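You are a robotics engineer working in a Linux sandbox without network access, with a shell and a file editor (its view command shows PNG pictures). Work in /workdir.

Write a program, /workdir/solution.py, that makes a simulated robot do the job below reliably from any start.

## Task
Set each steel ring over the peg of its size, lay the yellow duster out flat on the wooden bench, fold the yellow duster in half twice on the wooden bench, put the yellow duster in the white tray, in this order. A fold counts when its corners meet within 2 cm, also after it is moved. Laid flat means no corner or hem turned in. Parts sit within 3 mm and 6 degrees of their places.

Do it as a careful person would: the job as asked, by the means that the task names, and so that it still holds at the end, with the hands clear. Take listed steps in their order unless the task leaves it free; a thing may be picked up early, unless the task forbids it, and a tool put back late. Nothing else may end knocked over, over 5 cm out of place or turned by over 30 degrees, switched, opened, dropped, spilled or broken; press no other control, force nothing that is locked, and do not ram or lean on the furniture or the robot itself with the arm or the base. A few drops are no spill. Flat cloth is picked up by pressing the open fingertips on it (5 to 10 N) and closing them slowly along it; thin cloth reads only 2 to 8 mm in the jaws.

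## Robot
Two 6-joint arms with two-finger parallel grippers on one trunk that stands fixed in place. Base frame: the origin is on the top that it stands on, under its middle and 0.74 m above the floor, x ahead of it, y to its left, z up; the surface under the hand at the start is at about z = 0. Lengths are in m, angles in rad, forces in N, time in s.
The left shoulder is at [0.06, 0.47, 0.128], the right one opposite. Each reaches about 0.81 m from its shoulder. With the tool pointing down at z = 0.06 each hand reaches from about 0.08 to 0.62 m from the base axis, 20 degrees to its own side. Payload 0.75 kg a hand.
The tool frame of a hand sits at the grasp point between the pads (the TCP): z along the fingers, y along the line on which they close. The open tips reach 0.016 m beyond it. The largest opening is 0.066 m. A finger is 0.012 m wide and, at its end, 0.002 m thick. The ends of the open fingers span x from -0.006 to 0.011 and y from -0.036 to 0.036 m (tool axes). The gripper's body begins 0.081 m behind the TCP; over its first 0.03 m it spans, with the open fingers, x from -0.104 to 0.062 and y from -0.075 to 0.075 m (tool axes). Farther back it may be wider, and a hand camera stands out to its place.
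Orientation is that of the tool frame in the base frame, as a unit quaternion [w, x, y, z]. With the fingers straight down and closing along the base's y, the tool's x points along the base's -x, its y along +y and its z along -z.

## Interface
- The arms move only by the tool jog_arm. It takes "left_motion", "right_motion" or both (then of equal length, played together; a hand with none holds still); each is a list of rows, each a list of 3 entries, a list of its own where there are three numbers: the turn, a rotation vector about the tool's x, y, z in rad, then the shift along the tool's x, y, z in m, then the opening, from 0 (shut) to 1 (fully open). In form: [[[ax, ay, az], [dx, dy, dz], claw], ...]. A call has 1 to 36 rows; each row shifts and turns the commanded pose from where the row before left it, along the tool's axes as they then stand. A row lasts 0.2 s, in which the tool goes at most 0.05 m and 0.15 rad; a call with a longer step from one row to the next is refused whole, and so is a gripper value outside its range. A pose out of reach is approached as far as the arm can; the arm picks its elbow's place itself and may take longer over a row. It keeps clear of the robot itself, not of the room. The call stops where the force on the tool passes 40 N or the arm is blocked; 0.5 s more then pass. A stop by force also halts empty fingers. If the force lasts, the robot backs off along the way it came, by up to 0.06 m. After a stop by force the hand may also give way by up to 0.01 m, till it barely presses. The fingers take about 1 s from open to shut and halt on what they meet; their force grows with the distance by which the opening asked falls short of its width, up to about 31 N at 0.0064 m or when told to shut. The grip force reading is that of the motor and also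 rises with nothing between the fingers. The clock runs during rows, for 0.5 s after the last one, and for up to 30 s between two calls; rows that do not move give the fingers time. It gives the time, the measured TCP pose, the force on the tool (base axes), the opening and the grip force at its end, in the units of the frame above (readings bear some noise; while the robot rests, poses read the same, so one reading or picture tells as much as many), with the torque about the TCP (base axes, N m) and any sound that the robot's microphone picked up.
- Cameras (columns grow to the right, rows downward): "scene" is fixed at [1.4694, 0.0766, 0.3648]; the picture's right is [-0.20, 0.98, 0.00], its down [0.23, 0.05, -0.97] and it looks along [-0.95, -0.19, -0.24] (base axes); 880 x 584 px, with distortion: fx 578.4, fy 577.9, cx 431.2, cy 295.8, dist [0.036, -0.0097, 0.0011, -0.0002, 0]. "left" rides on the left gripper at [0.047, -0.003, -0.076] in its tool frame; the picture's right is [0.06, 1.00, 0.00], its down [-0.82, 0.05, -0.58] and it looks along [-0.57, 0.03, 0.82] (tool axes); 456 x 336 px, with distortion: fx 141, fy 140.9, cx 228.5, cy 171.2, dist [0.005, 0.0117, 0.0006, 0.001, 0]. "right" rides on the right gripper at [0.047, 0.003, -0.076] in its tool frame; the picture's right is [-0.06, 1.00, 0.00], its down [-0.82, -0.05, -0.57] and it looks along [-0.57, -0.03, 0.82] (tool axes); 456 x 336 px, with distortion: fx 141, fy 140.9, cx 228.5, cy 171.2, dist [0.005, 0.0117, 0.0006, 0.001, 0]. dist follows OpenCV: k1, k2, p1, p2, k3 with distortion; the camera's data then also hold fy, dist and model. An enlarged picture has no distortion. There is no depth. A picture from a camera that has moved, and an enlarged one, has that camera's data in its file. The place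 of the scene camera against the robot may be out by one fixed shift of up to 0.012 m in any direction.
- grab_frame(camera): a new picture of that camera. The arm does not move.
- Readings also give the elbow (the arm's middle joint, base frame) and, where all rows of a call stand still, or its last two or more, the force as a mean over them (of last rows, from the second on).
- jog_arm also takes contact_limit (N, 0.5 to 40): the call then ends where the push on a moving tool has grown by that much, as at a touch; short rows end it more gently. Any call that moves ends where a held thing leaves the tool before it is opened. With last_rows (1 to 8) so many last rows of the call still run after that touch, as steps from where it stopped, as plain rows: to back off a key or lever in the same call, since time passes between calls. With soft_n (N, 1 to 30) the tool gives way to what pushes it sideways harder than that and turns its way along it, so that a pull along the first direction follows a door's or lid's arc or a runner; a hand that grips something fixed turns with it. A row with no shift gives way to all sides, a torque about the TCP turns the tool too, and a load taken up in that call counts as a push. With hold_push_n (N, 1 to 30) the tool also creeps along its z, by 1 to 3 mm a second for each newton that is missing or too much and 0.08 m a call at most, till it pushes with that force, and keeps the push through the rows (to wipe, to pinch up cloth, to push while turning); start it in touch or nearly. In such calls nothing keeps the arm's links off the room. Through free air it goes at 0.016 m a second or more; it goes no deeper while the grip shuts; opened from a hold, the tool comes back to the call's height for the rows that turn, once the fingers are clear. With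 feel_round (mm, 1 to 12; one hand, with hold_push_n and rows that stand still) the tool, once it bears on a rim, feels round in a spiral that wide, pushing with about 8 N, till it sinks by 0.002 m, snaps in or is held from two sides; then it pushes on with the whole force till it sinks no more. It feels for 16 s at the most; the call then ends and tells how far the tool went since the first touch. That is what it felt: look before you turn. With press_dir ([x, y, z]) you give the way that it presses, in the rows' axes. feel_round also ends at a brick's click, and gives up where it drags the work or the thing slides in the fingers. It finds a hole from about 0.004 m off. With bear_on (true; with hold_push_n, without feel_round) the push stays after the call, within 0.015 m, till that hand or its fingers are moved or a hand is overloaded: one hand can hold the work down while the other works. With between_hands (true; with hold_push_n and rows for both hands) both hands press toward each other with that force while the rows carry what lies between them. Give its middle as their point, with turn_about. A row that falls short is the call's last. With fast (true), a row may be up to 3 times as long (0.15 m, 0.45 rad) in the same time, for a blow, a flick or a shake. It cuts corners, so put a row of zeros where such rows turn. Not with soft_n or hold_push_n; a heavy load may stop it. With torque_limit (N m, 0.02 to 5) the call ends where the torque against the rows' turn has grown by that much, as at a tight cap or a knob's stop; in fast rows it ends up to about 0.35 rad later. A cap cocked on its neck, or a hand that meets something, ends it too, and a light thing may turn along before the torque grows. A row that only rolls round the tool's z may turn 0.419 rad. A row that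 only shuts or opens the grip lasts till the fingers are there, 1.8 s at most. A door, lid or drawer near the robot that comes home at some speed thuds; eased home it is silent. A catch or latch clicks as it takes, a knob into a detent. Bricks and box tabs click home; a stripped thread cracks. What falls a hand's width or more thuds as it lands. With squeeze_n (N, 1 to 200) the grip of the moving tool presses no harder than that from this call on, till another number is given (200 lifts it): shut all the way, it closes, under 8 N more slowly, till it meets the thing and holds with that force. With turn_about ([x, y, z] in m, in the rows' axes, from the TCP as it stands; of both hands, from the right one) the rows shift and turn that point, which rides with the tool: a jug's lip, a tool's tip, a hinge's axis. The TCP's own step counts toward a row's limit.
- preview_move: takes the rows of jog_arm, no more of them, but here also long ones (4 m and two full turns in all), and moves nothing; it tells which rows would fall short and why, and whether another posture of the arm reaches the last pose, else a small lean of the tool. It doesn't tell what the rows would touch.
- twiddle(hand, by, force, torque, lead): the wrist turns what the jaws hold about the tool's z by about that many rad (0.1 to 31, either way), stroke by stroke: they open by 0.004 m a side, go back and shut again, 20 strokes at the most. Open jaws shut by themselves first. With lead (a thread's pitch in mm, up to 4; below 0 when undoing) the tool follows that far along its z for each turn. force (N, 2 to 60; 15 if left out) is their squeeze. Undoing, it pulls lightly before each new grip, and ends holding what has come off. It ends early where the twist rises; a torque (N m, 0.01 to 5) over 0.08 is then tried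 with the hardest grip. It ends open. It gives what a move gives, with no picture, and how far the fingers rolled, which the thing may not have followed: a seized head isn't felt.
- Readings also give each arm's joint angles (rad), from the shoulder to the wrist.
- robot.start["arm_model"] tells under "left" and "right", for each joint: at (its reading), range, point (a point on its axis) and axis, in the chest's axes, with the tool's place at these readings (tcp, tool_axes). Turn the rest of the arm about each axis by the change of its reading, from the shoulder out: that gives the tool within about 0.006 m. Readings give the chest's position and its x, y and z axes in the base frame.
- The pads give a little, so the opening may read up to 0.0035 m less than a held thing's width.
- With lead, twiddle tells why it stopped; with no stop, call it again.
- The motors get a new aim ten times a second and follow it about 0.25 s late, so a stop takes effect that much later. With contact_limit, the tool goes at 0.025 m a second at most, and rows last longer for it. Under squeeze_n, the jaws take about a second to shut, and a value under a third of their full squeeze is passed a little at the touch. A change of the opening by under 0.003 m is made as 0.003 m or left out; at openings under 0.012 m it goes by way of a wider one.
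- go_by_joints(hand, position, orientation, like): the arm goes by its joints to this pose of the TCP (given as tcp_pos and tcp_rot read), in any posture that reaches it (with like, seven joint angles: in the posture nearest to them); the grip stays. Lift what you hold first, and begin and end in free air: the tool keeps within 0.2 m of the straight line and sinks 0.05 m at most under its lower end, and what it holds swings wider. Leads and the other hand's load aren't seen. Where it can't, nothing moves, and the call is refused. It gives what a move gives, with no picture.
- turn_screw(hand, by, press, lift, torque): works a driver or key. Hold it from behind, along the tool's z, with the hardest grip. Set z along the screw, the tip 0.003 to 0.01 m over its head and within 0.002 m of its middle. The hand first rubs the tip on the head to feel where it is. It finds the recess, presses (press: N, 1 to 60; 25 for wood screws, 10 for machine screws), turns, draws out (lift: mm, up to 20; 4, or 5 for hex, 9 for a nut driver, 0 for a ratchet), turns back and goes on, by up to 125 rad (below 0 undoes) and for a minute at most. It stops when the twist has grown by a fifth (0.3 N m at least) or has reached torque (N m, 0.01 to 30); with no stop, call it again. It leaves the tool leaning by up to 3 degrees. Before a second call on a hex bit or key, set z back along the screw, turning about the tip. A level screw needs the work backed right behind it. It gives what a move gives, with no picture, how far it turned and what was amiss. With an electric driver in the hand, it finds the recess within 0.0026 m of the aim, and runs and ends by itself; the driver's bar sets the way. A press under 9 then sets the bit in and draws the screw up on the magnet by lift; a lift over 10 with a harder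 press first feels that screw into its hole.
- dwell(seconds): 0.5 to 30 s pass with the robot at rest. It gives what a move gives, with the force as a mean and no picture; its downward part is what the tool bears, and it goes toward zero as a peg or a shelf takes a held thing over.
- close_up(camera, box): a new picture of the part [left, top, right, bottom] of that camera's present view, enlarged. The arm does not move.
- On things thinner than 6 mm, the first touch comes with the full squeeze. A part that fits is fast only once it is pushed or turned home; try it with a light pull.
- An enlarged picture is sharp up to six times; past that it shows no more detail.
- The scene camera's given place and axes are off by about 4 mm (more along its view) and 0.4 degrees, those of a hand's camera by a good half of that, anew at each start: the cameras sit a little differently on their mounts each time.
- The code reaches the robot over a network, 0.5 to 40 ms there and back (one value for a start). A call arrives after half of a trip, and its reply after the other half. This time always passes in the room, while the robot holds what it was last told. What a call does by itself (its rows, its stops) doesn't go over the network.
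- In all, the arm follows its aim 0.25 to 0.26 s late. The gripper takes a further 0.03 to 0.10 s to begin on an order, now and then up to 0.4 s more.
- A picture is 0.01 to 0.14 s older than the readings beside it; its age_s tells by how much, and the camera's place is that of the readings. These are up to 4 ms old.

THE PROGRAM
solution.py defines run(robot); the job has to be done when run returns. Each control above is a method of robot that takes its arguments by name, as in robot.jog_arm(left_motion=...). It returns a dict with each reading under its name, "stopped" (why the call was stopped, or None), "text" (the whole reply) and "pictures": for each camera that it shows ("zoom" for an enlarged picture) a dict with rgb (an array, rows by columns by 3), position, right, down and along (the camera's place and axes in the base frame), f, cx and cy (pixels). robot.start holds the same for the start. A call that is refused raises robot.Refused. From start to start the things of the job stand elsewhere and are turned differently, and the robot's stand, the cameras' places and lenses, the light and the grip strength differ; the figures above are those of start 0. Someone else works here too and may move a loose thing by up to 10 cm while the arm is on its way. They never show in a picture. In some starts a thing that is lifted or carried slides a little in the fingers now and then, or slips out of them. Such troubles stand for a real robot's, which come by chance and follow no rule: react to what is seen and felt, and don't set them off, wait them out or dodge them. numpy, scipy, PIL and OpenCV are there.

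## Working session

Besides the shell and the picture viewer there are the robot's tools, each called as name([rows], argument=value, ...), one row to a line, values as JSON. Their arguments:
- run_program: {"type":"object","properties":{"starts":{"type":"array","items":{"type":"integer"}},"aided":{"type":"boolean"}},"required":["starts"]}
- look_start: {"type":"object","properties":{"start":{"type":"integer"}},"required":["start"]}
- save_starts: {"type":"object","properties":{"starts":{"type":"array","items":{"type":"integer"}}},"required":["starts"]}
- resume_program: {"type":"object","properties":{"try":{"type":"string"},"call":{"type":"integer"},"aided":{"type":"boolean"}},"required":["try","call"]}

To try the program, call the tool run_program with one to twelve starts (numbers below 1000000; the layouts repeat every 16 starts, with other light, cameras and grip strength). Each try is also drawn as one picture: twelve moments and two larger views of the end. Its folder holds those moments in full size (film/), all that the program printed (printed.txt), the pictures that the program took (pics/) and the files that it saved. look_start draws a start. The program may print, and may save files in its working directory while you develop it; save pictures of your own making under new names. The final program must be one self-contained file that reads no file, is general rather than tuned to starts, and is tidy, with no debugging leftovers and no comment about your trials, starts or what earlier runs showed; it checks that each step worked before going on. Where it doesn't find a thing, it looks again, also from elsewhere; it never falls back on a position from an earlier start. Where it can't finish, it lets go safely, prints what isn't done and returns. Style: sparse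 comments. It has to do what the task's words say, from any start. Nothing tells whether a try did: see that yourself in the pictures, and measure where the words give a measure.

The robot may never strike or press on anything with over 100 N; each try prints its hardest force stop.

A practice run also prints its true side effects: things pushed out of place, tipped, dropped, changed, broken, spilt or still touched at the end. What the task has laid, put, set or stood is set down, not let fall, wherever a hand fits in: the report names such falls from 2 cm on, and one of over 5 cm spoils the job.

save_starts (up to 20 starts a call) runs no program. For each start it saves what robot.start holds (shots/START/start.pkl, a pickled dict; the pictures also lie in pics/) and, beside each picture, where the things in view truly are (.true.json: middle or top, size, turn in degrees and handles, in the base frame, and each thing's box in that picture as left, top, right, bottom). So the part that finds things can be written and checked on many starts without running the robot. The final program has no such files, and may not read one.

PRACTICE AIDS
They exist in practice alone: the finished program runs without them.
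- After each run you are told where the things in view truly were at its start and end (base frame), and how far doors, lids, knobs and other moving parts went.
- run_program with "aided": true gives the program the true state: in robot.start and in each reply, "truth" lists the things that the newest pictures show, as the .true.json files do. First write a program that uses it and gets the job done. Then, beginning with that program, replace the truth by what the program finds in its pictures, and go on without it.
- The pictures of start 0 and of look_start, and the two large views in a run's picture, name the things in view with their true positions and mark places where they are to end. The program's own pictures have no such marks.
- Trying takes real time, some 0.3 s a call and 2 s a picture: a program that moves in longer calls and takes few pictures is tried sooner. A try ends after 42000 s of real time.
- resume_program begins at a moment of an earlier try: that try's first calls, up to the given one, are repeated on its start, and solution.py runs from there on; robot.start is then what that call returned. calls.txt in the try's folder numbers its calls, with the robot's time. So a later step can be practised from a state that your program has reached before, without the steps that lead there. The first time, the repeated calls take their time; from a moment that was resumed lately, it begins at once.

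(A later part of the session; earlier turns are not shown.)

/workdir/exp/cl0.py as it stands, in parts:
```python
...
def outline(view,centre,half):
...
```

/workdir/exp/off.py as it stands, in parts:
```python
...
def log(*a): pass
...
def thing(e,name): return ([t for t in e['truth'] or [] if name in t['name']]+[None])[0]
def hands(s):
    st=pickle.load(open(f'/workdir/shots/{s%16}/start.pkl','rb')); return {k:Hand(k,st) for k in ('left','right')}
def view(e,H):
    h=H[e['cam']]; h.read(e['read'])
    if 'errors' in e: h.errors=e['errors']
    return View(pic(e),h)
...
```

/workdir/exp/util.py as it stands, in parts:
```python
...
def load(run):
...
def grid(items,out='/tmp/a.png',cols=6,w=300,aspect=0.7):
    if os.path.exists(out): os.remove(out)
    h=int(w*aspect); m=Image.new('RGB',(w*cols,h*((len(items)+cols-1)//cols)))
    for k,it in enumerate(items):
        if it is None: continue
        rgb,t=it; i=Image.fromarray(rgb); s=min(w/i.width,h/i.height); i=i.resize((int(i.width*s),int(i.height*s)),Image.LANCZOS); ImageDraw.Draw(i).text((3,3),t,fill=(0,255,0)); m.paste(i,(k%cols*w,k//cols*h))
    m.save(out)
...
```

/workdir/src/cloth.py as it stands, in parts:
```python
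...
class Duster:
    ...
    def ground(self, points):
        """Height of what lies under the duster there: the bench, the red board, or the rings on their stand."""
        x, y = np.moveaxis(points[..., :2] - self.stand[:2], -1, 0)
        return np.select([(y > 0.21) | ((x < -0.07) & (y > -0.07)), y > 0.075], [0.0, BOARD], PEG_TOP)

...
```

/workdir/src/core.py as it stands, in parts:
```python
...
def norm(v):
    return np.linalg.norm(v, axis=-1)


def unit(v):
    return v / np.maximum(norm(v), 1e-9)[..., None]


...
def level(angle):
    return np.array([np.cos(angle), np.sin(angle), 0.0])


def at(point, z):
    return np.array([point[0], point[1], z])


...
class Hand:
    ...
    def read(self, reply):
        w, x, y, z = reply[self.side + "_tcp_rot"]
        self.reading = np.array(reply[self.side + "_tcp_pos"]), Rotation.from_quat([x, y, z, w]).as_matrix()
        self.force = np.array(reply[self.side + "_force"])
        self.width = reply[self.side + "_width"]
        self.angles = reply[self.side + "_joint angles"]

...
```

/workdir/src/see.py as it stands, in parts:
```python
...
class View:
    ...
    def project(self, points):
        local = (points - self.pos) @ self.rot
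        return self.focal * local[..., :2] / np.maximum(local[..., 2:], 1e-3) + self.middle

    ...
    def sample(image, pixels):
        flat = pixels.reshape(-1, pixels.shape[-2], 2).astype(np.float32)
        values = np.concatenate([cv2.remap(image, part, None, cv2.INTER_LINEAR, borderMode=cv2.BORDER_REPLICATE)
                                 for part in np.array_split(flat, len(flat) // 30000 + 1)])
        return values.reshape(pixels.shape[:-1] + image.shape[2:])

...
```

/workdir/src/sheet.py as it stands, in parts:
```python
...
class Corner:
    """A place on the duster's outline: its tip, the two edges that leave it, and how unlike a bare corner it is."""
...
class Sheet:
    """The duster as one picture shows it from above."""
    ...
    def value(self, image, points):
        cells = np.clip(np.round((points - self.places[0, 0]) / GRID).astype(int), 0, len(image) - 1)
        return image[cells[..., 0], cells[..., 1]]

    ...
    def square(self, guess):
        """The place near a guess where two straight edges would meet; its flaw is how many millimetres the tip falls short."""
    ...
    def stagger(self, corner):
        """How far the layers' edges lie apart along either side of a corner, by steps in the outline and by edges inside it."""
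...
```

```bash
cd /workdir; sed -n 300,372p runs/032_start197/log.txt | cut -c1-330; python3 exp/seq.py runs/032_start194 runs/032_start195 runs/032_start201 runs/032_start192 | cut -c1-1500
```

```text
  [599s t=156.6 #156] R [0.407, -0.294, 0.046, 0.461, 0.168, 0.019] e [1.0, -3.2, 1.2][-6, -2, -14] F [2.1, 0.9, 2.6] w 65.6
  [604s t=157.9 #157] R [0.405, -0.298, 0.119, 0.462, 0.2, 0.0] e [-2.9, -4.5, -9.0][3, -31, -15] F [0.7, 0.1, -3.8] w 65.6
  pic 46 right placed30
PLACED 30 score 0.95 off [ 0. -0.] z 40.0 tilt 0.4 true [  1.   0. -10.] 0
  [611s t=159.7 #159] R [0.453, -0.232, 0.2, 0.544, -0.0, 0.0] e [-1.2, -0.3, -4.7][-4, -20, -17] F [-7.2, -4.1, -3.8] w 65.6
  [631s t=166.0 #160] R [0.718, -0.158, 0.171, 2.994, -0.832, -0.689] e [-22.2, -2.7, -7.8][28, 84, 102] F [-12.5, -4.7, -1.5] w 65.6 right hand out of reach, approached as far as the arm can: row 29 (row 29: joint 6 at its end (1 is at the shoulder); short by 0.02 m and 0.087 rad)
  pic 47 right ring12
  [654s t=172.6 #162] R [0.453, -0.232, 0.2, 0.544, -0.0, 0.0] e [-18.5, 12.1, 15.3][-44, -101, -14] F [5.9, 2.8, 1.0] w 65.6
   ring 12 [ 0.6992 -0.0863  0.0188] 26 0.87
   survey misses [0.3742 1.0222] 43
GRASP right 12 [ 0.6967 -0.0876  0.0121] tilt 26 swing 10 tool 44 err [-1.3  8.4 -0.9] 27
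  [666s t=176.2 #163] R [0.691, -0.089, 0.049, 0.721, 0.786, 0.0] e [-21.7, -11.3, 0.9][-65, -87, 9] F [2.2, 1.3, 2.2] w 52.5
  [671s t=177.3 #164] R [0.704, -0.086, 0.041, 0.778, 0.86, -0.009] e [-25.7, -7.0, -0.9][-67, -91, 19] F [1.4, 2.2, 2.6] w 52.5
   ease [-13.3208  -0.9736  -1.8633  -4.0168  -3.6704   9.749 ]
  [677s t=179.3 #165] R [0.711, -0.094, 0.059, 0.782, 0.881, -0.033] e [-21.2, -12.2, -0.2][-73, -90, 18] F [1.9, 2.0, 3.1] w 52.5
  [681s t=180.6 #166] R [0.704, -0.085, 0.042, 0.786, 0.863, -0.018] e [-23.1, -12.1, -4.4][-75, -92, 18] F [-7.5, -3.7, 0.9] w 52.5
   ease [-10.7718  -4.9041  -4.1924  -4.378   -2.1566   0.1312]
  [688s t=182.5 #167] R [0.708, -0.089, 0.063, 0.79, 0.882, -0.033] e [-20.9, -11.2, -0.7][-73, -91, 17] F [2.0, 0.2, 1.9] w 52.5
  [692s t=183.8 #168] R [0.704, -0.086, 0.043, 0.786, 0.864, -0.017] e [-21.6, -12.9, -0.5][-71, -85, 19] F [1.2, 0.5, 2.1] w 52.5
   ease [-8.956  -6.3325  0.1746  0.5614  6.0365  1.8626]
  [695s t=184.7 #169] R [0.704, -0.086, 0.023, 0.786, 0.864, -0.017] e [-22.7, -13.5, -0.4][-73, -85, 21] F [2.5, 2.0, 2.7] w 52.5
  [701s t=186.1 #170] R [0.704, -0.086, 0.023, 0.786, 0.864, -0.017] e [-22.9, -11.6, 0.0][-63, -84, 14] F [1.6, 0.3, 2.7] w 0.0
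  [710s t=187.4 #171] R [0.704, -0.086, 0.023, 0.786, 0.864, -0.017] e [-34.9, 7.9, 0.2][-35, -81, 16] F [-3.9, 2.0, 4.4] w 51.8
  [716s t=188.5 #172] R [0.702, -0.087, 0.072, 0.784, 0.864, -0.017] e [-25.4, -10.2, -30.1][-68, -127, 24] F [-0.8, 0.1, -3.9] w 52.8
  [719s t=189.6 #173] R [0.698, -0.09, 0.103, 0.782, 0.864, -0.017] e [-22.9, -9.0, -29.6][-69, -128, 24] F [-0.4, 0.0, -3.7] w 52.8
TROUBLE the 12 mm ring was not gripped well
  [723s t=191.0 #174] R [0.454, -0.232, 0.2, 0.543, -0.0, 0.0] e [195.6, 122.5, -16.8][161, 677, 1] F [-0.3, -1.2, -1.7] w 65.6 right hand out of reach, approached as far as the arm can: row 4 (row 4: the arm is stretched; short by 0.005 m and 0.035 rad)
  [730s t=193.1 #175] R [0.454, -0.232, 0.2, 0.543, -0.0, 0.0] e [0.3, 1.2, 3.8][-2, 16, -1] F [8.2, 5.7, 2.5] w 65.6
  [733s t=193.8 #176] L [0.301, 0.33, 0.23, -0.527, -0.0, 0.001] e [-0.6, -0.0, 1.9][2, 2, -5] F [-0.2, -0.2, -0.4] w 65.9 R [0.454, -0.232, 0.2, 0.543, -0.0, 0.0] e [0.3, 1.0, -3.2][-2, -5, 0] F [1.2, 0.6, 2.2] w 65.6
  [756s t=200.2 #177] R [0.719, -0.159, 0.17, 2.993, -0.832, -0.689] e [-31.5, -7.9, -14.0][19, 117, 103] F [-13.1, -4.9, -1.6] w 65.6 right hand out of reach, approached as far as the arm can: row 29 (row 29: joint 6 at its end (1 is at the shoulder); short by 0.028 m and 0.122 rad)
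  pic 48 right ring12
  [776s t=206.5 #179] R [0.454, -0.232, 0.2, 0.543, -0.0, 0.0] e [3.7, -0.4, -7.3][1, 1, -4] F [0.9, -0.6, -2.3] w 65.6
   ring 12 [ 0.7111 -0.0867  0.0148] 1 0.92
   survey misses [0.3495 1.0326] 44
   survey misses [0.3763 1.0143] 44
GRASP right 12 [ 0.7112 -0.0864  0.007 ] tilt 0 swing 0 tool 48 err [-0.8  7.6  0. ] 0
  [790s t=210.4 #180] R [0.704, -0.087, 0.038, 0.521, 0.852, 0.015] e [6.6, -1.7, 0.5][6, 11, -12] F [4.8, 1.9, 1.4] w 52.8
  [793s t=211.2 #181] R [0.698, -0.088, 0.031, 0.526, 0.829, 0.012] e [7.2, -2.6, -7.5][-3, -6, -5] F [-3.1, -1.5, -1.1] w 52.8
   ease [  0.5961  -0.8683  -8.0364  -9.181  -17.3916   6.7016]
  [800s t=213.1 #182] R [0.702, -0.09, 0.056, 0.557, 0.866, -0.021] e [6.1, -0.3, -1.3][10, 5, -14] F [5.6, 3.2, 1.1] w 52.8
  [803s t=214.2 #183] R [0.699, -0.09, 0.033, 0.522, 0.835, 0.014] e [6.5, -0.6, 2.3][6, 7, -15] F [-5.7, -5.0, 1.6] w 52.8
   ease [ 0.3752 -0.2625  3.5752 -4.1843  1.5861 -0.6776]
  [806s t=215.1 #184] R [0.699, -0.09, 0.013, 0.522, 0.835, 0.014] e [8.0, 0.3, 7.9][6, 17, -14] F [2.1, 0.7, 2.4] w 52.8
  [808s t=215.8 #185] R [0.699, -0.09, 0.008, 0.522, 0.835, 0.014] e [7.9, -0.0, 8.2][5, 19, -12] F [0.6, 1.0, 4.2] w 52.8
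  [813s t=217.0 #186] R [0.699, -0.09, 0.008, 0.522, 0.835, 0.014] e [10.0, -2.1, 8.1][1, 23, -13] F [6.7, 3.8, 3.4] w 32.3
  [817s t=217.9 #187] R [0.699, -0.09, 0.043, 0.522, 0.835, 0.014] e [5.5, -2.9, -22.4][0, -24, -9] F [-1.7, -1.9, -7.9] w 32.3
  [821s t=218.8 #188] R [0.699, -0.09, 0.073, 0.522, 0.835, 0.014] e [4.7, -2.6, -25.5][-2, -32, -4] F [1.9, 1.5, -5.3] w 32.3
  [824s t=219.5 #189] R [0.291, 0.017, 0.059, 1.135, 0.85, 0.0] e [411.9, -110.3, -2.5][-614, -47, 10] F [0.5, 0.5, -5.1] w 32.3 right hand out of reach, approached as far as the arm can: row 1 (row 1: joint 2 at its end (1 is at the shoulder); short by 0.017 m and 0.0 rad)
  [839s t=223.2 #190] R [0.291, 0.017, 0.059, 1.135, 0.85, 0.0] e [-2.1, 3.4, 19.2][58, 31, -54] F [-1.5, 0.2, 1.1] w 32.3
  pic 49 right stage
  [844s t=224.1 #192] R [0.261, -0.046, 0.074, 1.135, 0.85, -0.0] e [27.2, 65.3, 2.0][57, 27, -53] F [0.3, 2.2, 0.5] w 32.3 right hand out of reach, approached as far as the arm can: row 1 (row 1: the arm can't take that pose from this posture; short by 0.034 m and 0.017 rad)
  [847s t=224.8 #193] R [0.26, -0.047, 0.028, 1.137, 0.854, -0.001] e [27.6, 65.2, 46.4][55, 21, -48] F [0.7, 4.5, -1.1] w 32.3 right hand out of reach, approached as far as the arm can: row 1 (row 1: the arm can't take that pose from this posture; short by 0.023 m and 0.035 rad)
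  [850s t=225.6 #194] R [0.261, -0.046, 0.024, 1.135, 0.85, -0.0] e [26.4, 63.9, 49.9][51, 29, -42] F [0.0, 3.4, -1.3] w 32.3 right hand out of reach, approached as far as the arm can: row 1 (row 1: the arm can't take that pose from this posture; short by 0.006 m and 0.017 rad)
   ease [ 26.3592  63.9202  49.8941  50.9451  28.9121 -41.7035]
  [852s t=226.3 #195] R [0.265, -0.041, 0.035, 1.137, 0.87, -0.003] e [22.2, 58.8, 37.8][50, 7, -40] F [1.1, 5.0, -1.9] w 32.3 right hand out of reach, approached as far as the arm can: row 1 (row 1: the arm can't take that pose from this posture; short by 0.018 m and 0.052 rad)
  [855s t=227.0 #196] R [0.261, -0.046, 0.024, 1.135, 0.85, -0.0] e [26.7, 58.8, 44.3][53, 12, -47] F [2.0, 4.6, -1.7] w 32.3 right hand out of reach, approached as far as the arm can: row 1 (row 1: the arm can't take that pose from this posture; short by 0.004 m and 0.017 rad)
   ease [ 26.7107  58.8131  44.3234  53.1149  11.8112 -46.9339]
  [860s t=228.4 #197] R [0.265, -0.041, 0.035, 1.137, 0.87, -0.003] e [3.5, -0.5, 8.8][-18, 11, 6] F [1.3, 1.0, 1.7] w 32.3
  [863s t=229.6 #198] R [0.258, -0.045, 0.015, 1.153, 0.839, -0.006] e [3.3, -1.4, 8.6][-18, 16, 10] F [1.3, 0.0, 1.3] w 32.3
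   ease [-0.2246 -0.9148 -0.2409 -0.2952  4.8788  3.0776]
  [866s t=230.3 #199] R [0.258, -0.045, 0.008, 1.153, 0.839, -0.006] e [2.9, -1.9, 7.6][-19, 9, 9] F [0.9, 0.1, 1.9] w 32.3
  [868s t=231.2 #200] R [0.258, -0.045, 0.008, 1.153, 0.839, -0.006] e [3.2, -0.4, 8.9][-15, 22, 7] F [1.1, 1.8, 3.7] w 48.3
  [871s t=232.4 #201] R [0.258, -0.045, 0.053, 1.153, 0.839, -0.006] e [-1.2, -6.4, -5.9][-10, -12, 8] F [0.5, -1.0, -4.1] w 48.3
UNWIND right [1.122, 0.195, 0.0, 2.236, -0.185, -0.119, 0.122]
  [876s t=235.1 #202] L [0.301, 0.33, 0.23, -0.527, -0.0, 0.001] e [-1.0, 0.1, 1.8][2, 2, -5] F [-1.0, 0.5, 0.7] w 65.9 R [0.23, -0.108, 0.24, 1.131, -0.0, 0.0] e [0.2, -0.7, -15.0][-1, -42, 1] F [-0.3, -2.1, -3.7] w 48.3
  [882s t=237.2 #203] R [0.266, -0.028, 0.105, 1.135, -0.0, 0.0] e [0.1, -3.8, -7.6][-5, -27, 1] F [-3.3, -9.5, -0.8] w 65.9
  pic 50 right ring12
   ring 12 [ 0.2632 -0.0379  0.0139] 3 0.92
   survey misses [0.376  1.0144] 45
   survey misses [0.3746 1.0148] 45
GRASP right 12 [ 0.2632 -0.0379  0.007 ] tilt 0 swing 30 tool 7 err [-0.8  3.1 -0. ] 0
  [889s t=239.4 #205] R [0.261, -0.038, 0.039, 1.66, 0.134, -0.001] e [1.7, -2.7, -4.5][-11, -9, 5] F [-0.2, -0.5, 2.4] w 51.8
  [891s t=240.2 #206] R [0.262, -0.036, 0.039, 1.666, 0.129, -0.005] e [0.1, -5.2, -6.9][-8, -15, 9] F [-3.0, -3.8, 1.3] w 51.8
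194 S6 .26 q short .26 q short .35 q t! t! t a ii .84 p ii .88 ii .91 p ii .98 i .99 p ii .0 F .53{17,26} m .36 qta ii .96 p p! p! p! < pinched there> .96
195 S6 .26 q! q t <d corner shows> .39 p i .72 p ii .98 i .0 p ii .0 F .52{3,5} .5{3,5} G1.8 .27{3} i .25{3} m .22 qta ii .98 i .98 p ii .0 F .5{7,11} m .28 q
201 S6 .27 q t <d corner shows> .35 q t! t <d corner shows> .31 m .23 qta ii .0 i .0 p ii .99 F .51{4,8} .5{8,13} G1.8 .27{24} i .26{19} .26{18} S3.5 .24{29} DONE@813
     
192 S6 .23 q short .33 qta ii .0 i .0 F .5{12,17} .49{9,16} G2.0 .28{23} i .27{23} .27{23} S2.2 .25{28} m .24 qta ii .99 i .99 p ii .99 F .51{15,18} m .19 q
```

```bash
cd /workdir; cat src/see.py
```

```text
BORES = (30, 24, 20, 16, 12, 8)
OUTER = dict(zip(BORES, (0.0534, 0.0473, 0.0423, 0.0373, 0.0322, 0.0272)))
PEG_PLACE = dict(zip(BORES, (0.0, 0.0611, 0.1167, 0.1673, 0.2128, 0.2533)))
THICK = 0.014
CHAMFER = 0.0009
BOARD = 0.010
SEAT = 0.0263
PEG_TOP = 0.043
GRID = 0.0015
ROUND = np.stack([level(a) for a in np.linspace(0, 2 * np.pi, 36, endpoint=False)])


class View:
    """An undistorted picture from a hand's camera."""

    def __init__(self, picture, hand):
        self.hand, self.reading, self.opening = hand, hand.reading, hand.width
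        self.focal = picture["f"]
        self.middle = np.array([picture["cx"], picture["cy"]])
        pos, rot = self.reading
        axes = Rotation.from_matrix(np.c_[picture["right"], picture["down"], picture["along"]]).as_matrix()
        self.swing = (rot @ hand.mount[1]).T @ axes
        self.locate()
        self.rgb = picture["rgb"]
        self.logs = np.log(cv2.GaussianBlur(self.rgb.astype(np.float32), (0, 0), 0.8) + 6)
        light = np.exp(self.logs).mean(2)
        self.layers = np.dstack([light / np.median(light), 1.5 * (self.logs[..., 0] - self.logs[..., 2])])

    def locate(self):
        self.pos, rot = self.hand.camera(self.reading)
        self.rot = rot @ self.swing

    def clear(self, points):
        """Which points are in the picture and not behind a finger."""
        pos, rot = self.hand.true(*self.reading)
        lens, rays = (self.pos - pos) @ rot, (points - self.pos) @ rot
        near = lens + rays * (lens[0] - 0.012) / np.maximum(-rays[..., :1], 1e-6)
        far = lens + rays / np.maximum(-rays[..., :1] / (lens[0] + 0.007), rays[..., 2:] / (TIP - lens[2]))
        aside = abs(near[..., 1]) - self.opening / 2
        hidden = (near[..., 2] < TIP + 0.004 - 0.4 * np.maximum(0, aside - 0.005)) & (abs(far[..., 1]) > self.opening / 2 - 0.005)
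        return self.inside(self.project(points)) & ~hidden

    def plan(self, centre, half):
        """The ground round a point as seen from above: places, log colours and where they are valid."""
        ticks = np.arange(-half, half + GRID / 2, GRID)
        places = centre + np.stack(np.meshgrid(ticks, ticks, [0.0], indexing="ij"), -1)[:, :, 0]
        valid = self.clear(places)
        if valid.sum() < 100:
            raise Trouble("the camera does not show the place")
        return places, self.sample(self.logs, self.project(places)), valid

    def project(self, points):
        local = (points - self.pos) @ self.rot
        return self.focal * local[..., :2] / np.maximum(local[..., 2:], 1e-3) + self.middle

    def ground(self, pixels, z):
        flat = (pixels - self.middle) / self.focal
        rays = np.concatenate([flat, np.ones_like(flat[..., :1])], -1) @ self.rot.T
        return self.pos + rays * (z - self.pos[2]) / np.minimum(rays[..., 2:], -0.02)

    def inside(self, pixels, margin=2):
        return ((pixels >= margin) & (pixels < np.array(self.rgb.shape[1::-1]) - margin)).all(-1)

    def pixel(self, point):
        """Size of a pixel at the point."""
        return (point - self.pos) @ self.rot[:, 2] / self.focal

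    @staticmethod
    def sample(image, pixels):
        flat = pixels.reshape(-1, pixels.shape[-2], 2).astype(np.float32)
        values = np.concatenate([cv2.remap(image, part, None, cv2.INTER_LINEAR, borderMode=cv2.BORDER_REPLICATE)
                                 for part in np.array_split(flat, len(flat) // 30000 + 1)])
        return values.reshape(pixels.shape[:-1] + image.shape[2:])

    def grain(self, blur):
        """Edge directions as doubled angles, of nearly unit length where an edge is clear."""
        smooth = cv2.GaussianBlur(self.layers, (0, 0), blur)
        slope = (np.gradient(smooth, axis=1) + 1j * np.gradient(smooth, axis=0)) * blur
        field = (slope ** 2).sum(2) / ((abs(slope) ** 2).sum(2) + 0.07 ** 2)
        return np.dstack([field.real, field.imag]).astype(np.float32)

    def normals(self, points, tangents):
        pixels = self.project(points)
        along = unit(self.project(points + 1e-4 * tangents) - pixels)
        return pixels, along[..., ::-1] * [1, -1]

    def agreement(self, grain, points, tangents):
        pixels, across = self.normals(points, tangents)
        doubled = np.stack([across[..., 0] ** 2 - across[..., 1] ** 2, 2 * across[..., 0] * across[..., 1]], -1)
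        return (self.sample(grain, pixels) * doubled).sum(-1) * self.inside(pixels)

    def snap(self, model, start, spread, windows):
        """Fits model(x) -> (points, tangents) to the edges nearby; gives x and which points lie on one."""
        x = np.array(start, float)
        for window in windows:
            points, tangents = model(x)
            pixels, across = self.normals(points, tangents)
            size = self.pixel(points.mean(0))
            span = max(2.5, window / size)
            steps = np.linspace(-span, span, 41)
            profile = self.sample(self.layers, pixels[:, None] + across[:, None] * steps[:, None])
            strength = norm(gaussian_filter1d(profile, 1.5, axis=1, order=1, mode="nearest")) * 20 / span
            peak = (strength * np.exp(-0.7 * (steps / span) ** 2)).argmax(1)
            weight = strength ** 2 * (abs(np.arange(41) - peak[:, None]) <= 3) + 1e-12
            edges = pixels + across * ((weight * steps).sum(1) / weight.sum(1))[:, None]
            seen = self.inside(pixels, 4) & (strength[np.arange(len(peak)), peak] > 0.025) & (abs(peak - 20) < 18)
            noise = max(0.5, 0.12 * span)

            def misfit(x):
                off = ((self.project(model(x)[0]) - edges) * across).sum(1) / noise
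                return np.r_[np.sign(off) * np.sqrt(np.log1p(off ** 2)) * seen, (x - start) / spread]

            x = least_squares(misfit, x, x_scale=spread, max_nfev=12).x
        return x, seen & (abs(misfit(x)[:len(seen)]) < 1.3)


def ring_edges(top, lean, bore, sight=None, bias=0.0):
    """Rims of a ring's upper face, with its chamfers if a line of sight is given; lean is its turn about x and y."""
    axes = turn(np.r_[lean, 0.0])
    spokes, axis = ROUND @ axes.T, axes[:, 2]
    outward = np.r_[spokes, -spokes]
    rims = np.r_[spokes * OUTER[bore] / 2, spokes * bore / 2000] + bias * outward
    if sight is None:
        rims -= CHAMFER * np.r_[0.45 * spokes, -spokes]
    else:
        rims -= CHAMFER * np.where(((outward + axis) @ sight < 0)[:, None], axis, outward)
    return np.asarray(top)[..., None, :] + rims, np.cross(axis, outward)


class Ring:
    def __init__(self, top, lean, bore, score):
        self.top, self.lean, self.bore, self.score = top, lean, bore, score
        self.axis = turn(np.r_[lean, 0.0])[:, 2]
        self.middle = top - self.axis * THICK / 2
        self.tilt = norm(lean)


def fit_ring(view, top, reach, bores, depth=0.008, known=False):
    """The ring whose upper face best fits the picture within reach of top."""
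    step = max(0.0013, reach / 9)
    grain = view.grain(max(1.0, 0.7 * step / view.pixel(top)))
    sight = unit(top - view.pos)
    side = unit(np.cross(sight, level(0.3)))
    ticks = np.arange(-reach, reach + 1e-6, step)
    places = np.array([top + a * side + b * np.cross(sight, side) for a in ticks for b in ticks if np.hypot(a, b) <= reach])
    places = view.ground(view.project(places), top[2])
    tilts = [np.zeros(2)] + [lean * spoke[:2] for lean in (0.28, 0.55) for spoke in ROUND[::4 if lean < 0.4 else 3]]
    tilts = [lean for lean in tilts if not lean.any() or turn(np.r_[lean, 0.0])[:, 2] @ sight < -0.3]
    sight = None if known else sight
    trials = []
    for bore in bores:
        for lean in tilts:
            tops = np.concatenate([places + unit(places - view.pos) * d for d in ((0.0,) if lean.any() else (-depth, 0.0, depth))])
            points, tangents = ring_edges(tops, lean, bore, sight)
            match = view.agreement(grain, points[:, ::2], tangents[::2]).mean(1)
            trials.append((match.max() - 0.1 * norm(lean), bore, np.r_[tops[match.argmax()], lean, 0.0]))
    grain = view.grain(max(1.0, 0.0005 / view.pixel(top)))

    def refine(bore, start, sight, windows):
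        def model(x):
            return ring_edges(x[:3], x[3:5], bore, sight, x[5])
        x, _ = view.snap(model, start, np.array([0.006, 0.006, 0.006, 0.15, 0.15, 0.0001]), windows)
        return Ring(x[:3], x[3:5], bore, view.agreement(grain, *model(x)).mean())

    rings = [refine(bore, start, sight, (0.003, 0.002, 0.0012, 0.001))
             for _, bore, start in sorted(trials, key=lambda trial: -trial[0])[:4]]
    ring = max(rings, key=lambda ring: ring.score - 0.1 * ring.tilt - 4 * abs(ring.top[2] - top[2]))
    face = refine(ring.bore, np.r_[ring.top, ring.lean, 0.0], None, (0.0012, 0.001))
    return Ring(face.top, face.lean, ring.bore, max(ring.score, face.score))


def peaks(score, least, apart):
    found = np.argwhere((score == maximum_filter(score, apart)) & (score > least))
    return sorted(map(tuple, found), key=lambda index: -score[index])


def yellowness(logs):
    """About 0 for wood and greys, above for yellow, below for red."""
    return 2.25 * logs[..., 1] - 1.25 * logs[..., 0] - logs[..., 2]


def band(image, inner, outer):
    """Mean of a plan image over a circular band round each place."""
    count = int(outer / GRID) + 1
    radius = norm(np.mgrid[-count:count + 1, -count:count + 1].T) * GRID
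    kernel = np.clip((outer - radius) / GRID + 0.5, 0, 1) * (radius >= inner)
    return cv2.filter2D(image.astype(np.float32), -1, kernel / kernel.sum())


def spot_rings(view, centre, half, least=0.34):
    """Places that look like a bright grey band round a hole."""
    places, logs, valid = view.plan(at(centre, THICK + BOARD / 2), half)
    light, warmth = logs.mean(2), logs[..., 0] - logs[..., 2]
    cold = np.percentile(warmth[valid], 85) - warmth
    steel = np.clip((cold - 0.19) / 0.14, 0, 1) * np.clip((light - np.median(light[valid]) + 0.3) / 0.2, 0, 1)
    steel *= valid & (cold < 1.0)
    scores = [band(steel, bore / 2000, outer / 2) - 0.55 * band(steel, 0, bore / 2500)
              - 0.55 * band(steel, outer / 2 + 0.002, outer / 2 + 0.008) for bore, outer in OUTER.items()]
    return [places[index] for index in peaks(np.max(scores, 0) * valid, least, 31)]


def peg_top(stand, bore):
    """A stand is [x, y, z, yaw] of the top of its largest peg."""
    return stand[:3] + PEG_PLACE[bore] * level(stand[3])


def fit_peg(view, top, bore, reach):
    """The place and score of the peg's top that best fits the picture within reach of top."""
    far = ROUND @ unit(at(top - view.pos, 0)) > 0
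    tangents = np.cross(UP, ROUND)

    def model(x):
        rim = ROUND * (bore / 2000 - 0.0005 + x[2]) - np.outer(np.where(far, 0.0015, PEG_TOP - SEAT), UP)
        return at(x, top[2]) + rim, tangents

    step = max(0.0008, reach / 8)
    ticks = np.arange(-reach, reach + 1e-6, step)
    shifts = np.stack(np.meshgrid(ticks, ticks, [0.0]), -1).reshape(-1, 1, 3)
    grain = view.grain(max(1.0, 0.7 * step / view.pixel(top)))
    match = view.agreement(grain, model(at(top, 0))[0] + shifts, tangents).mean(1)
    x, _ = view.snap(model, at(top, 0) + shifts[match.argmax(), 0], np.array([0.003, 0.003, 0.0003]), (0.002, 0.0012, 0.001))
    return at(x, top[2]), view.agreement(view.grain(max(1.0, 0.0005 / view.pixel(top))), *model(x)).mean()


def spot_pegs(view, centre, half, least=3.6):
    """{bore: top} for a row of dark grey discs with the stand's spacing and sizes."""
    places, logs, valid = view.plan(at(centre, (PEG_TOP + SEAT) / 2), half)
    row, sizes = np.array(list(PEG_PLACE.values())), np.array(BORES) / 2000 - 0.0005
    red = 2 * logs[..., 0] - logs[..., 2]
    scores = np.array([band(red, size + 0.002, size + 0.006) - band(red, 0.4 * size, size + 0.0005) for size in sizes])
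    rough = np.array([abs(band(red, 0.4 * size, size) - band(red, 0, 0.5 * size)) for size in sizes])
    scores = (scores - rough) * (band(valid, 0, 0.006) > 0.9)
    found = peaks(scores.max(0), 0.35, 17)[:30]
    spots, radii = np.array([places[i] for i in found]), np.array([sizes[scores[:, i, j].argmax()] for i, j in found])
    best, pegs = least, {}
    for i, j in np.ndindex(len(spots), len(spots)):
        for k in range(4):
            scale = norm(spots[j] - spots[i]) / (row[k + 2] - row[k])
            if abs(scale - 1) < 0.15:
                guesses = spots[i] + np.outer((row - row[k]) * scale, unit(spots[j] - spots[i]))
                misses = (norm(guesses[:, None] - spots) / 0.012) ** 2 + ((radii - sizes[:, None] * scale) / 0.005) ** 2
                fits = np.maximum(0, 1 - misses.min(1))
                if fits.sum() - abs(scale - 1) > best:
                    best = fits.sum() - abs(scale - 1)
                    pegs = {bore: spots[n] for bore, n, fit in zip(BORES, misses.argmin(1), fits) if fit > 0}
    return {bore: view.ground(view.project(spot + UP * (PEG_TOP - SEAT) / 2), PEG_TOP) for bore, spot in pegs.items()}


class Mark:
    """A thing that stays in place while it is seen from several sides: [x, y, z, yaw]."""

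    def __init__(self, place, height, leeway):
        self.place, self.height, self.leeway = np.array(place, float), height, leeway


class Survey:
    """Learns the arms' errors and the marks' places together from sightings."""

    def __init__(self, hands):
        self.hands = hands
        self.sightings = []

    def add(self, view, mark, point, along=0.0, ranged=False):
        pos, rot = view.hand.camera(view.reading)
        self.sightings.append((view.hand, view.reading, (point - pos) @ rot, mark, along, ranged))

    def solve(self):
        marks = list({id(sighting[3]): sighting[3] for sighting in self.sightings}.values())
        count = len(ARM_ERRORS)
        for sweep in range(4):
            weights = np.concatenate([1 / ARM_ERRORS] * 2 + [[1, 1, 1 / mark.leeway, 1] for mark in marks])
            misses = np.concatenate([-hand.errors for hand in self.hands]
                                    + [[0, 0, mark.height - mark.place[2], 0] for mark in marks])
            matrix, values, frames = [np.diag(weights)], [weights * misses], {}
            for hand, reading, local, mark, along, ranged in self.sightings:
                if id(reading) not in frames:
                    frames[id(reading)] = hand.camera(reading) + hand.joints(*reading)
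                pos, rot, points, axes = frames[id(reading)]
                ray, distance = rot @ unit(local), norm(local)
                point = mark.place[:3] + along * level(mark.place[3])
                slopes = np.zeros((3, len(weights)))
                first, place = count * self.hands.index(hand), 2 * count + 4 * marks.index(mark)
                slopes[:, first:first + count] = np.r_[np.cross(axes, point - points), np.eye(3),
                                                       np.cross(reading[1].T, point - pos), reading[1].T].T
                slopes[:, place:place + 4] = -np.c_[np.eye(3), along * level(mark.place[3] + np.pi / 2)]
                scale = (np.eye(3) - np.outer(ray, ray)) / (0.0005 + 0.002 * distance)
                scale += np.outer(ray, ray) / (distance * (0.015 if ranged else 1.0))
                miss = scale @ (point - pos - rot @ local)
                trust = 1 / np.sqrt(1 + miss @ miss / (400, 36, 9, 9)[sweep])
                matrix.append(trust * scale @ slopes)
                values.append(trust * miss)
            matrix = np.vstack(matrix)
            change = np.linalg.solve(matrix.T @ matrix, matrix.T @ np.concatenate(values))
            for hand, part in zip(self.hands, change[:2 * count].reshape(2, -1)):
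                hand.errors = hand.errors + part
            for mark, part in zip(marks, change[2 * count:].reshape(-1, 4)):
                mark.place = mark.place + part
        if marks: log('   survey misses', np.sort([norm(v) for v in values[1:]])[[len(values) // 2 - 1, -1]], len(values) - 1)  # dev
```

```bash
cd /workdir; cat > exp/z1.py <<'E'
exec(open('/workdir/exp/off.py').read())
import glob,re
D=[]
for r in sorted(glob.glob('/workdir/runs/029_*')+glob.glob('/workdir/runs/03[0-9]_*')):
    r=os.path.basename(r); s=int(r.split('start')[1]); L=load(r); H=None
    for i,e in enumerate(L):
        if e['tag'].startswith('zoom '):
            H=H or hands(s)
            T=thing(e,'yellow duster'); o=np.array(T['own_corners'])
            D.append(dict(run=r,s=s,tag=e['tag'][5:],e=e,prev=L[i-1],own=o,spread=norm(o[:,None]-o).max(),flat=norm((o[:,None]-o)[...,:2]).max()))
pickle.dump(D,open('/tmp/zoom.pkl','wb')); print(len(D))
for d in D: print(d['run'][:3],d['s'],d['tag'],round(d['spread']*1000),round(d['flat']*1000),end=' | ')
E
python3 exp/z1.py; python3 - <<'E'
import re,glob
out=[]
for f in sorted(glob.glob('/workdir/runs/03[012]_start*/log.txt')):
    L=open(f).read().split('\n'); on=False
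    for i,l in enumerate(L):
        if l.startswith('GRASP'): on=True; last=None
        elif on and l.startswith('   ease'): last=[float(x) for x in l.strip()[6:-1].split()]
        elif on and (l.startswith('  pic') or l.startswith('TROUBLE')):
            on=False
            if last: out.append((round((last[0]**2+last[1]**2)**.5,1),f[14:26],l[:30]))
print(len(out),sorted(out)[-12:])
E
```

```text
111
029 145 laid 20 11 | 029 145 ironed 10 7 | 029 145 stowed 11 8 | 029 146 laid 96 91 | 029 146 laid 60 59 | 029 146 ironed 61 61 | 029 147 laid 12 10 | 029 147 ironed 10 6 | 029 147 stowed 12 9 | 029 152 laid 41 36 | 029 152 laid 43 38 | 029 152 ironed 42 36 | 029 152 laid 36 35 | 029 152 ironed 35 35 | 029 153 laid 56 56 | 029 153 laid 53 53 | 029 153 ironed 52 51 | 029 154 laid 218 218 | 029 155 laid 35 31 | 029 155 laid 32 30 | 029 155 ironed 30 29 | 029 155 laid 38 38 | 029 155 ironed 43 43 | 029 156 laid 21 20 | 029 156 ironed 19 19 | 029 157 laid 36 36 | 029 157 ironed 37 36 | 029 157 laid 118 118 | 029 157 laid 69 68 | 029 157 ironed 68 68 | 029 158 laid 34 27 | 029 158 ironed 37 36 | 029 158 laid 101 100 | 029 158 laid 71 71 | 029 158 ironed 77 77 | 029 159 laid 47 47 | 029 159 laid 52 52 | 029 159 ironed 51 51 | 031 176 laid 35 32 | 031 176 ironed 29 27 | 031 176 slid 30 28 | 031 176 stowed 41 35 | 031 177 laid 22 10 | 031 177 ironed 11 8 | 031 177 slid 10 7 | 031 177 stowed 15 10 | 031 179 laid 11 11 | 031 179 ironed 10 10 | 031 179 stowed 10 10 | 031 185 laid 12 12 | 031 185 ironed 12 12 | 031 185 slid 11 11 | 031 185 stowed 26 26 | 031 186 laid 31 31 | 031 186 ironed 25 24 | 031 187 laid 16 11 | 031 187 ironed 12 9 | 031 187 stowed 18 17 | 031 189 laid 43 43 | 031 189 ironed 46 46 | 031 189 slid 45 45 | 031 189 stowed 48 47 | 031 190 laid 54 54 | 031 190 ironed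 62 62 | 031 190 slid 61 61 | 031 190 stowed 63 63 | 031 191 laid 9 8 | 031 191 ironed 9 8 | 031 191 stowed 19 18 | 032 192 laid 23 21 | 032 192 ironed 24 22 | 032 192 slid 23 22 | 032 192 stowed 28 26 | 032 193 laid 12 12 | 032 193 ironed 11 11 | 032 193 slid 12 12 | 032 193 stowed 31 31 | 032 195 laid 3 3 | 032 195 ironed 4 3 | 032 196 laid 16 15 | 032 196 ironed 16 16 | 032 196 slid 16 16 | 032 196 stowed 17 17 | 032 197 laid 17 10 | 032 197 ironed 18 10 | 032 197 slid 18 11 | 032 197 stowed 21 15 | 032 198 laid 18 17 | 032 198 ironed 21 21 | 032 198 slid 22 22 | 032 198 stowed 34 34 | 032 199 laid 30 26 | 032 199 ironed 19 14 | 032 199 slid 19 14 | 032 199 stowed 21 16 | 032 200 laid 17 13 | 032 200 ironed 14 10 | 032 200 slid 14 10 | 032 200 stowed 17 13 | 032 201 laid 24 18 | 032 201 ironed 19 16 | 032 201 slid 19 16 | 032 201 stowed 30 28 | 032 202 laid 11 11 | 032 202 ironed 12 11 | 032 202 slid 11 10 | 032 202 stowed 16 16 | 032 203 laid 11 11 | 032 203 ironed 10 10 | 032 203 slid 9 9 | 032 203 stowed 8 7 | 269 [(2.1, '032_start196', '  pic 38 right peg16'), (2.2, '030_start175', '  pic 49 left stage'), (2.2, '031_start187', '  pic 41 right peg30'), (2.2, '032_start193', '  pic 30 right peg24'), (2.2, '032_start196', '  pic 49 right peg30'), (2.3, '031_start178', '  pic 30 right peg24'), (2.3, '031_start184', '  pic 39 right peg16'), (2.3, '032_start195', '  pic 45 right peg30'), (2.4, '030_start162', '  pic 43 right peg30'), (2.5, '031_start185', '  pic 47 right peg12'), (7.8, '032_start203', 'TROUBLE the 12 mm ring was not'), (11.0, '032_start197', 'TROUBLE the 12 mm ring was not')]
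```

```bash
cd /workdir; cat > exp/z2.py <<'E'
exec(open('/workdir/exp/off.py').read())
D=pickle.load(open('/tmp/zoom.pkl','rb'))
HH={}
def setup(d):
    H=HH.setdefault(d['s'],None) or hands(d['s']); HH[d['s']]=H
    z=0.005+0.003*(d['tag']=='stowed')
    vp=view(d['prev'],H); c=vp.ground(np.array(vp.rgb.shape[1::-1])/2.,0.)
    v=view(d['e'],H); m=v.ground(np.array(v.rgb.shape[1::-1])/2.,0.)
    sh=Sheet(vp,c,0.1,z)
    # guess: inward from the two picture centres, edges from the outline
    inward=unit(sh.middle*[1,1,0]-m); best=None
    for a in np.radians(np.arange(0,360,2)):
        if level(a)@inward<0.8: continue
        g=Corner(m-0.015*level(a),[level(a-np.pi/4),level(a+np.pi/4)])
        k=sh.square(g)
        if k is None: continue
        shown=sh.outline[sh.value(sh.hidden,sh.outline)==0]; q=(shown-k.tip)@k.edges.T
        sc=((abs(q).min(1)<0.0012)&(q.max(1)>0.02)&(q.max(1)<0.09)).sum()
        if best is None or sc>best[0]: best=(sc,k)
    return v,sh,(best[1] if best else None),z
P=[]
for d in D:
    try: v,sh,k,z=setup(d)
    except Trouble: continue
    if k is None: print('none',d['s'],d['tag']); continue
    old=sh.stagger(k)
    P.append(dict(d,tip=k.tip,edges=k.edges,flaw=k.flaw,z=z,old=old))
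pickle.dump(P,open('/tmp/zoom2.pkl','wb'))
items=[]
for d in P:
    if d['tag'] in('stowed','ironed') and d['spread']<0.05:
        v=view(d['e'],HH[d['s']]); t=np.arange(-0.012,0.06,0.0003)
        pts=at(d['tip'],d['z'])+t[:,None,None]*d['edges'][1]+t[None,:,None]*d['edges'][0]
        im=v.sample(v.rgb.astype(np.float32),v.project(pts))
        g=np.log(im+6)[...,:2].mean(2)
        hp=cv2.GaussianBlur(g,(0,0),1.0)-cv2.GaussianBlur(g,(0,0),5)
        items.append((np.repeat(np.clip(128+hp*1500,0,255).astype(np.uint8)[...,None],3,2),f"{d['s']} {d['tag']} {d['spread']*1000:.0f}/{d['flat']*1000:.0f}"))
grid(items,cols=9,w=210,aspect=1.0)
E
python3 exp/z2.py
```

```text
(no output)
```

View /tmp/a.png

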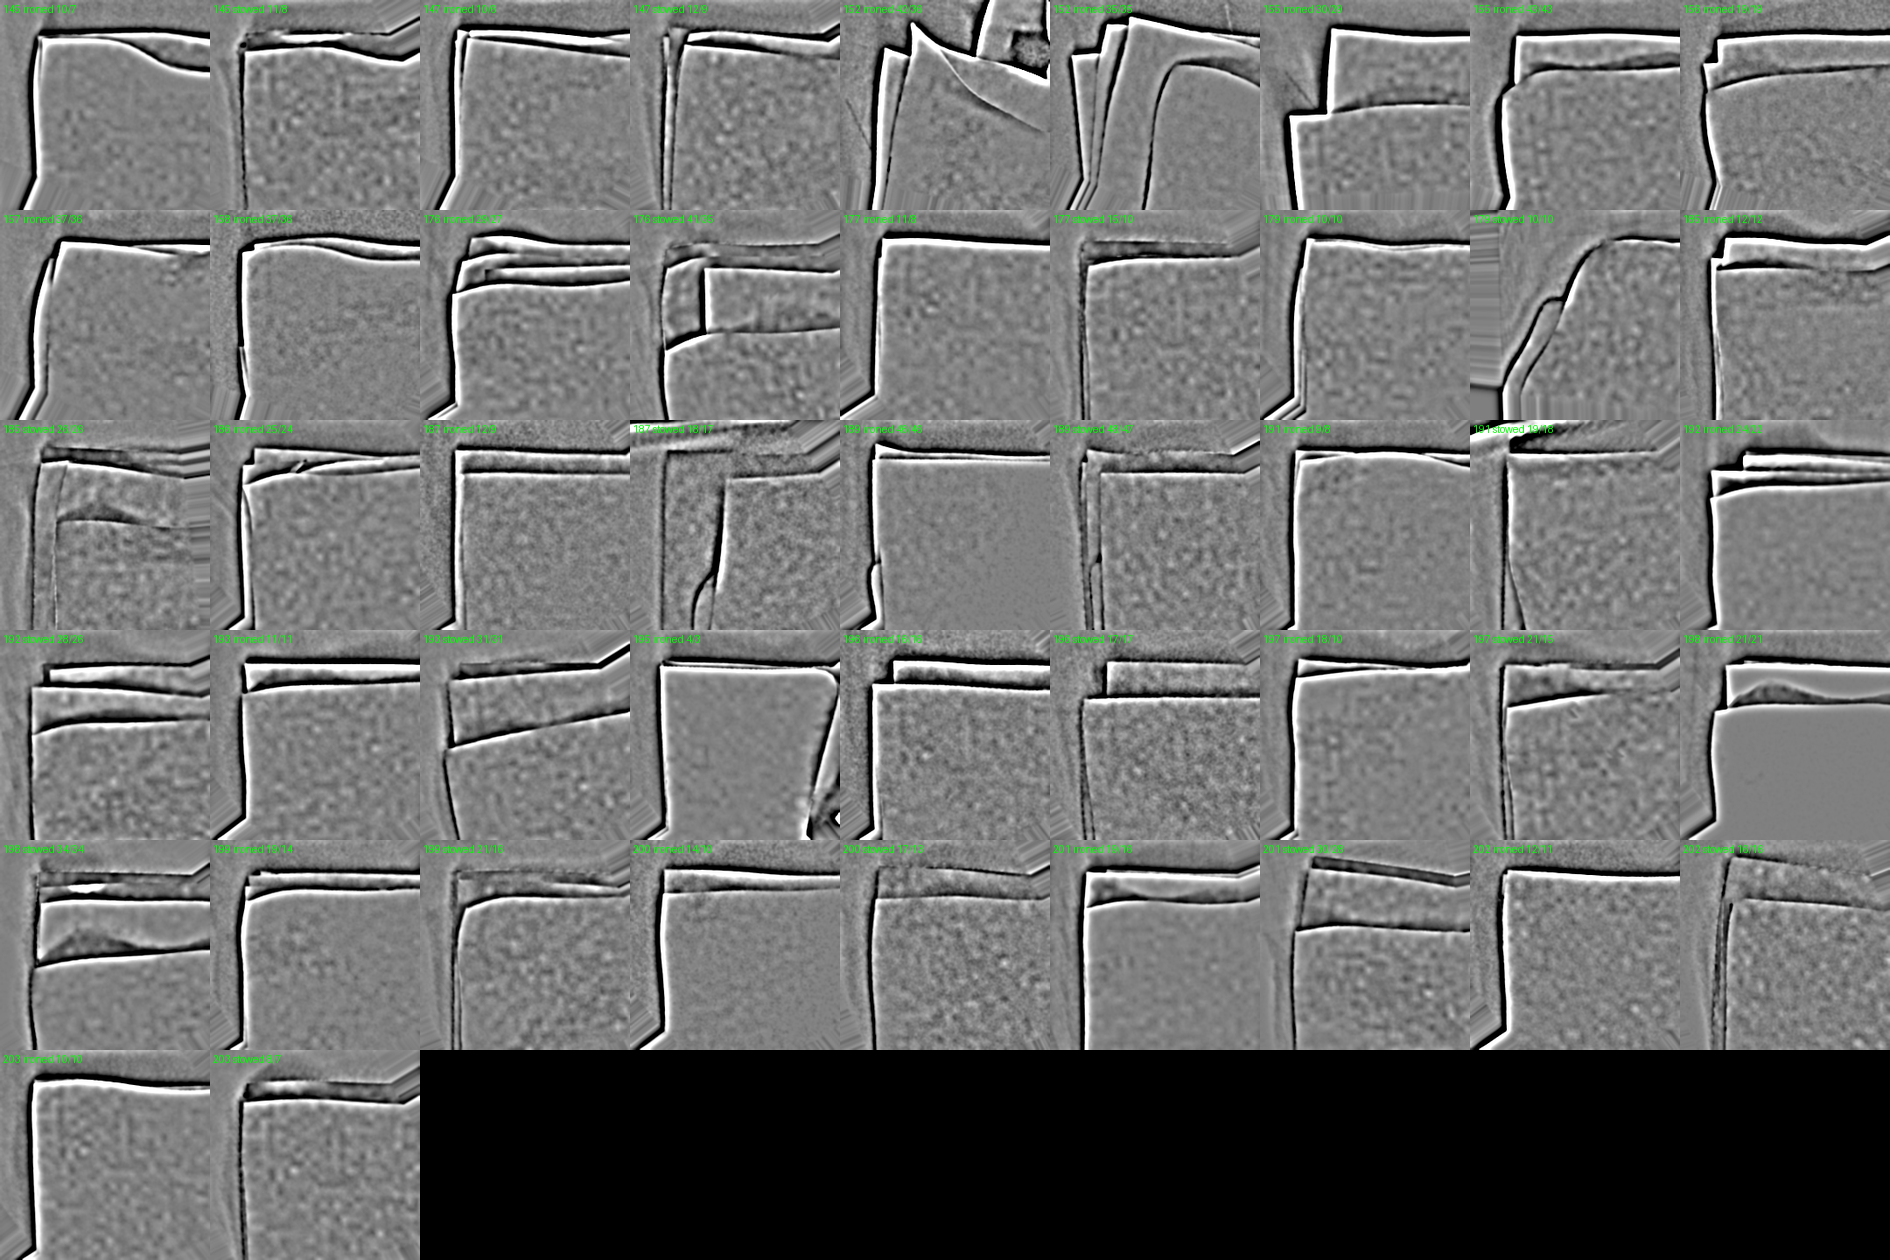

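```bash
cd /workdir; python3 exp/util.py 6 320 'take check|zoom stowed|packet stowed' runs/031_start{179,187,191,185,177} runs/032_start{202,192,203}; grep -h "PACKET check" runs/031_start{179,187,191,185,177}/log.txt
```

```text
PACKET check stowed own [[513, 378, 6], [518, 374, 9], [516, 383, 5], [514, 373, 5]] spread 10 open 0.2 top 0.035 excess [30, 22, 26] leeway 40.0
PACKET check stowed own [[511, 384, 10], [519, 385, 12], [506, 393, 5], [505, 394, 6]] spread 18 open 0.23 top 0.041 excess [10, 20, 3] leeway 40.0
PACKET check stowed own [[508, 398, 10], [512, 386, 13], [511, 403, 5], [518, 403, 6]] spread 19 open 0.23 top 0.033 excess [3, 4, 4] leeway 40.0
PACKET check stowed own [[555, 399, 9], [551, 419, 8], [547, 393, 5], [546, 399, 13]] spread 26 open 0.26 top 0.037 excess [24, 30, 2] leeway 40.0
PACKET check stowed own [[537, 302, 5], [535, 305, 5], [536, 312, 16], [536, 309, 6]] spread 15 open 0.25 top 0.028 excess [6, 1, 1] leeway 40.0
```

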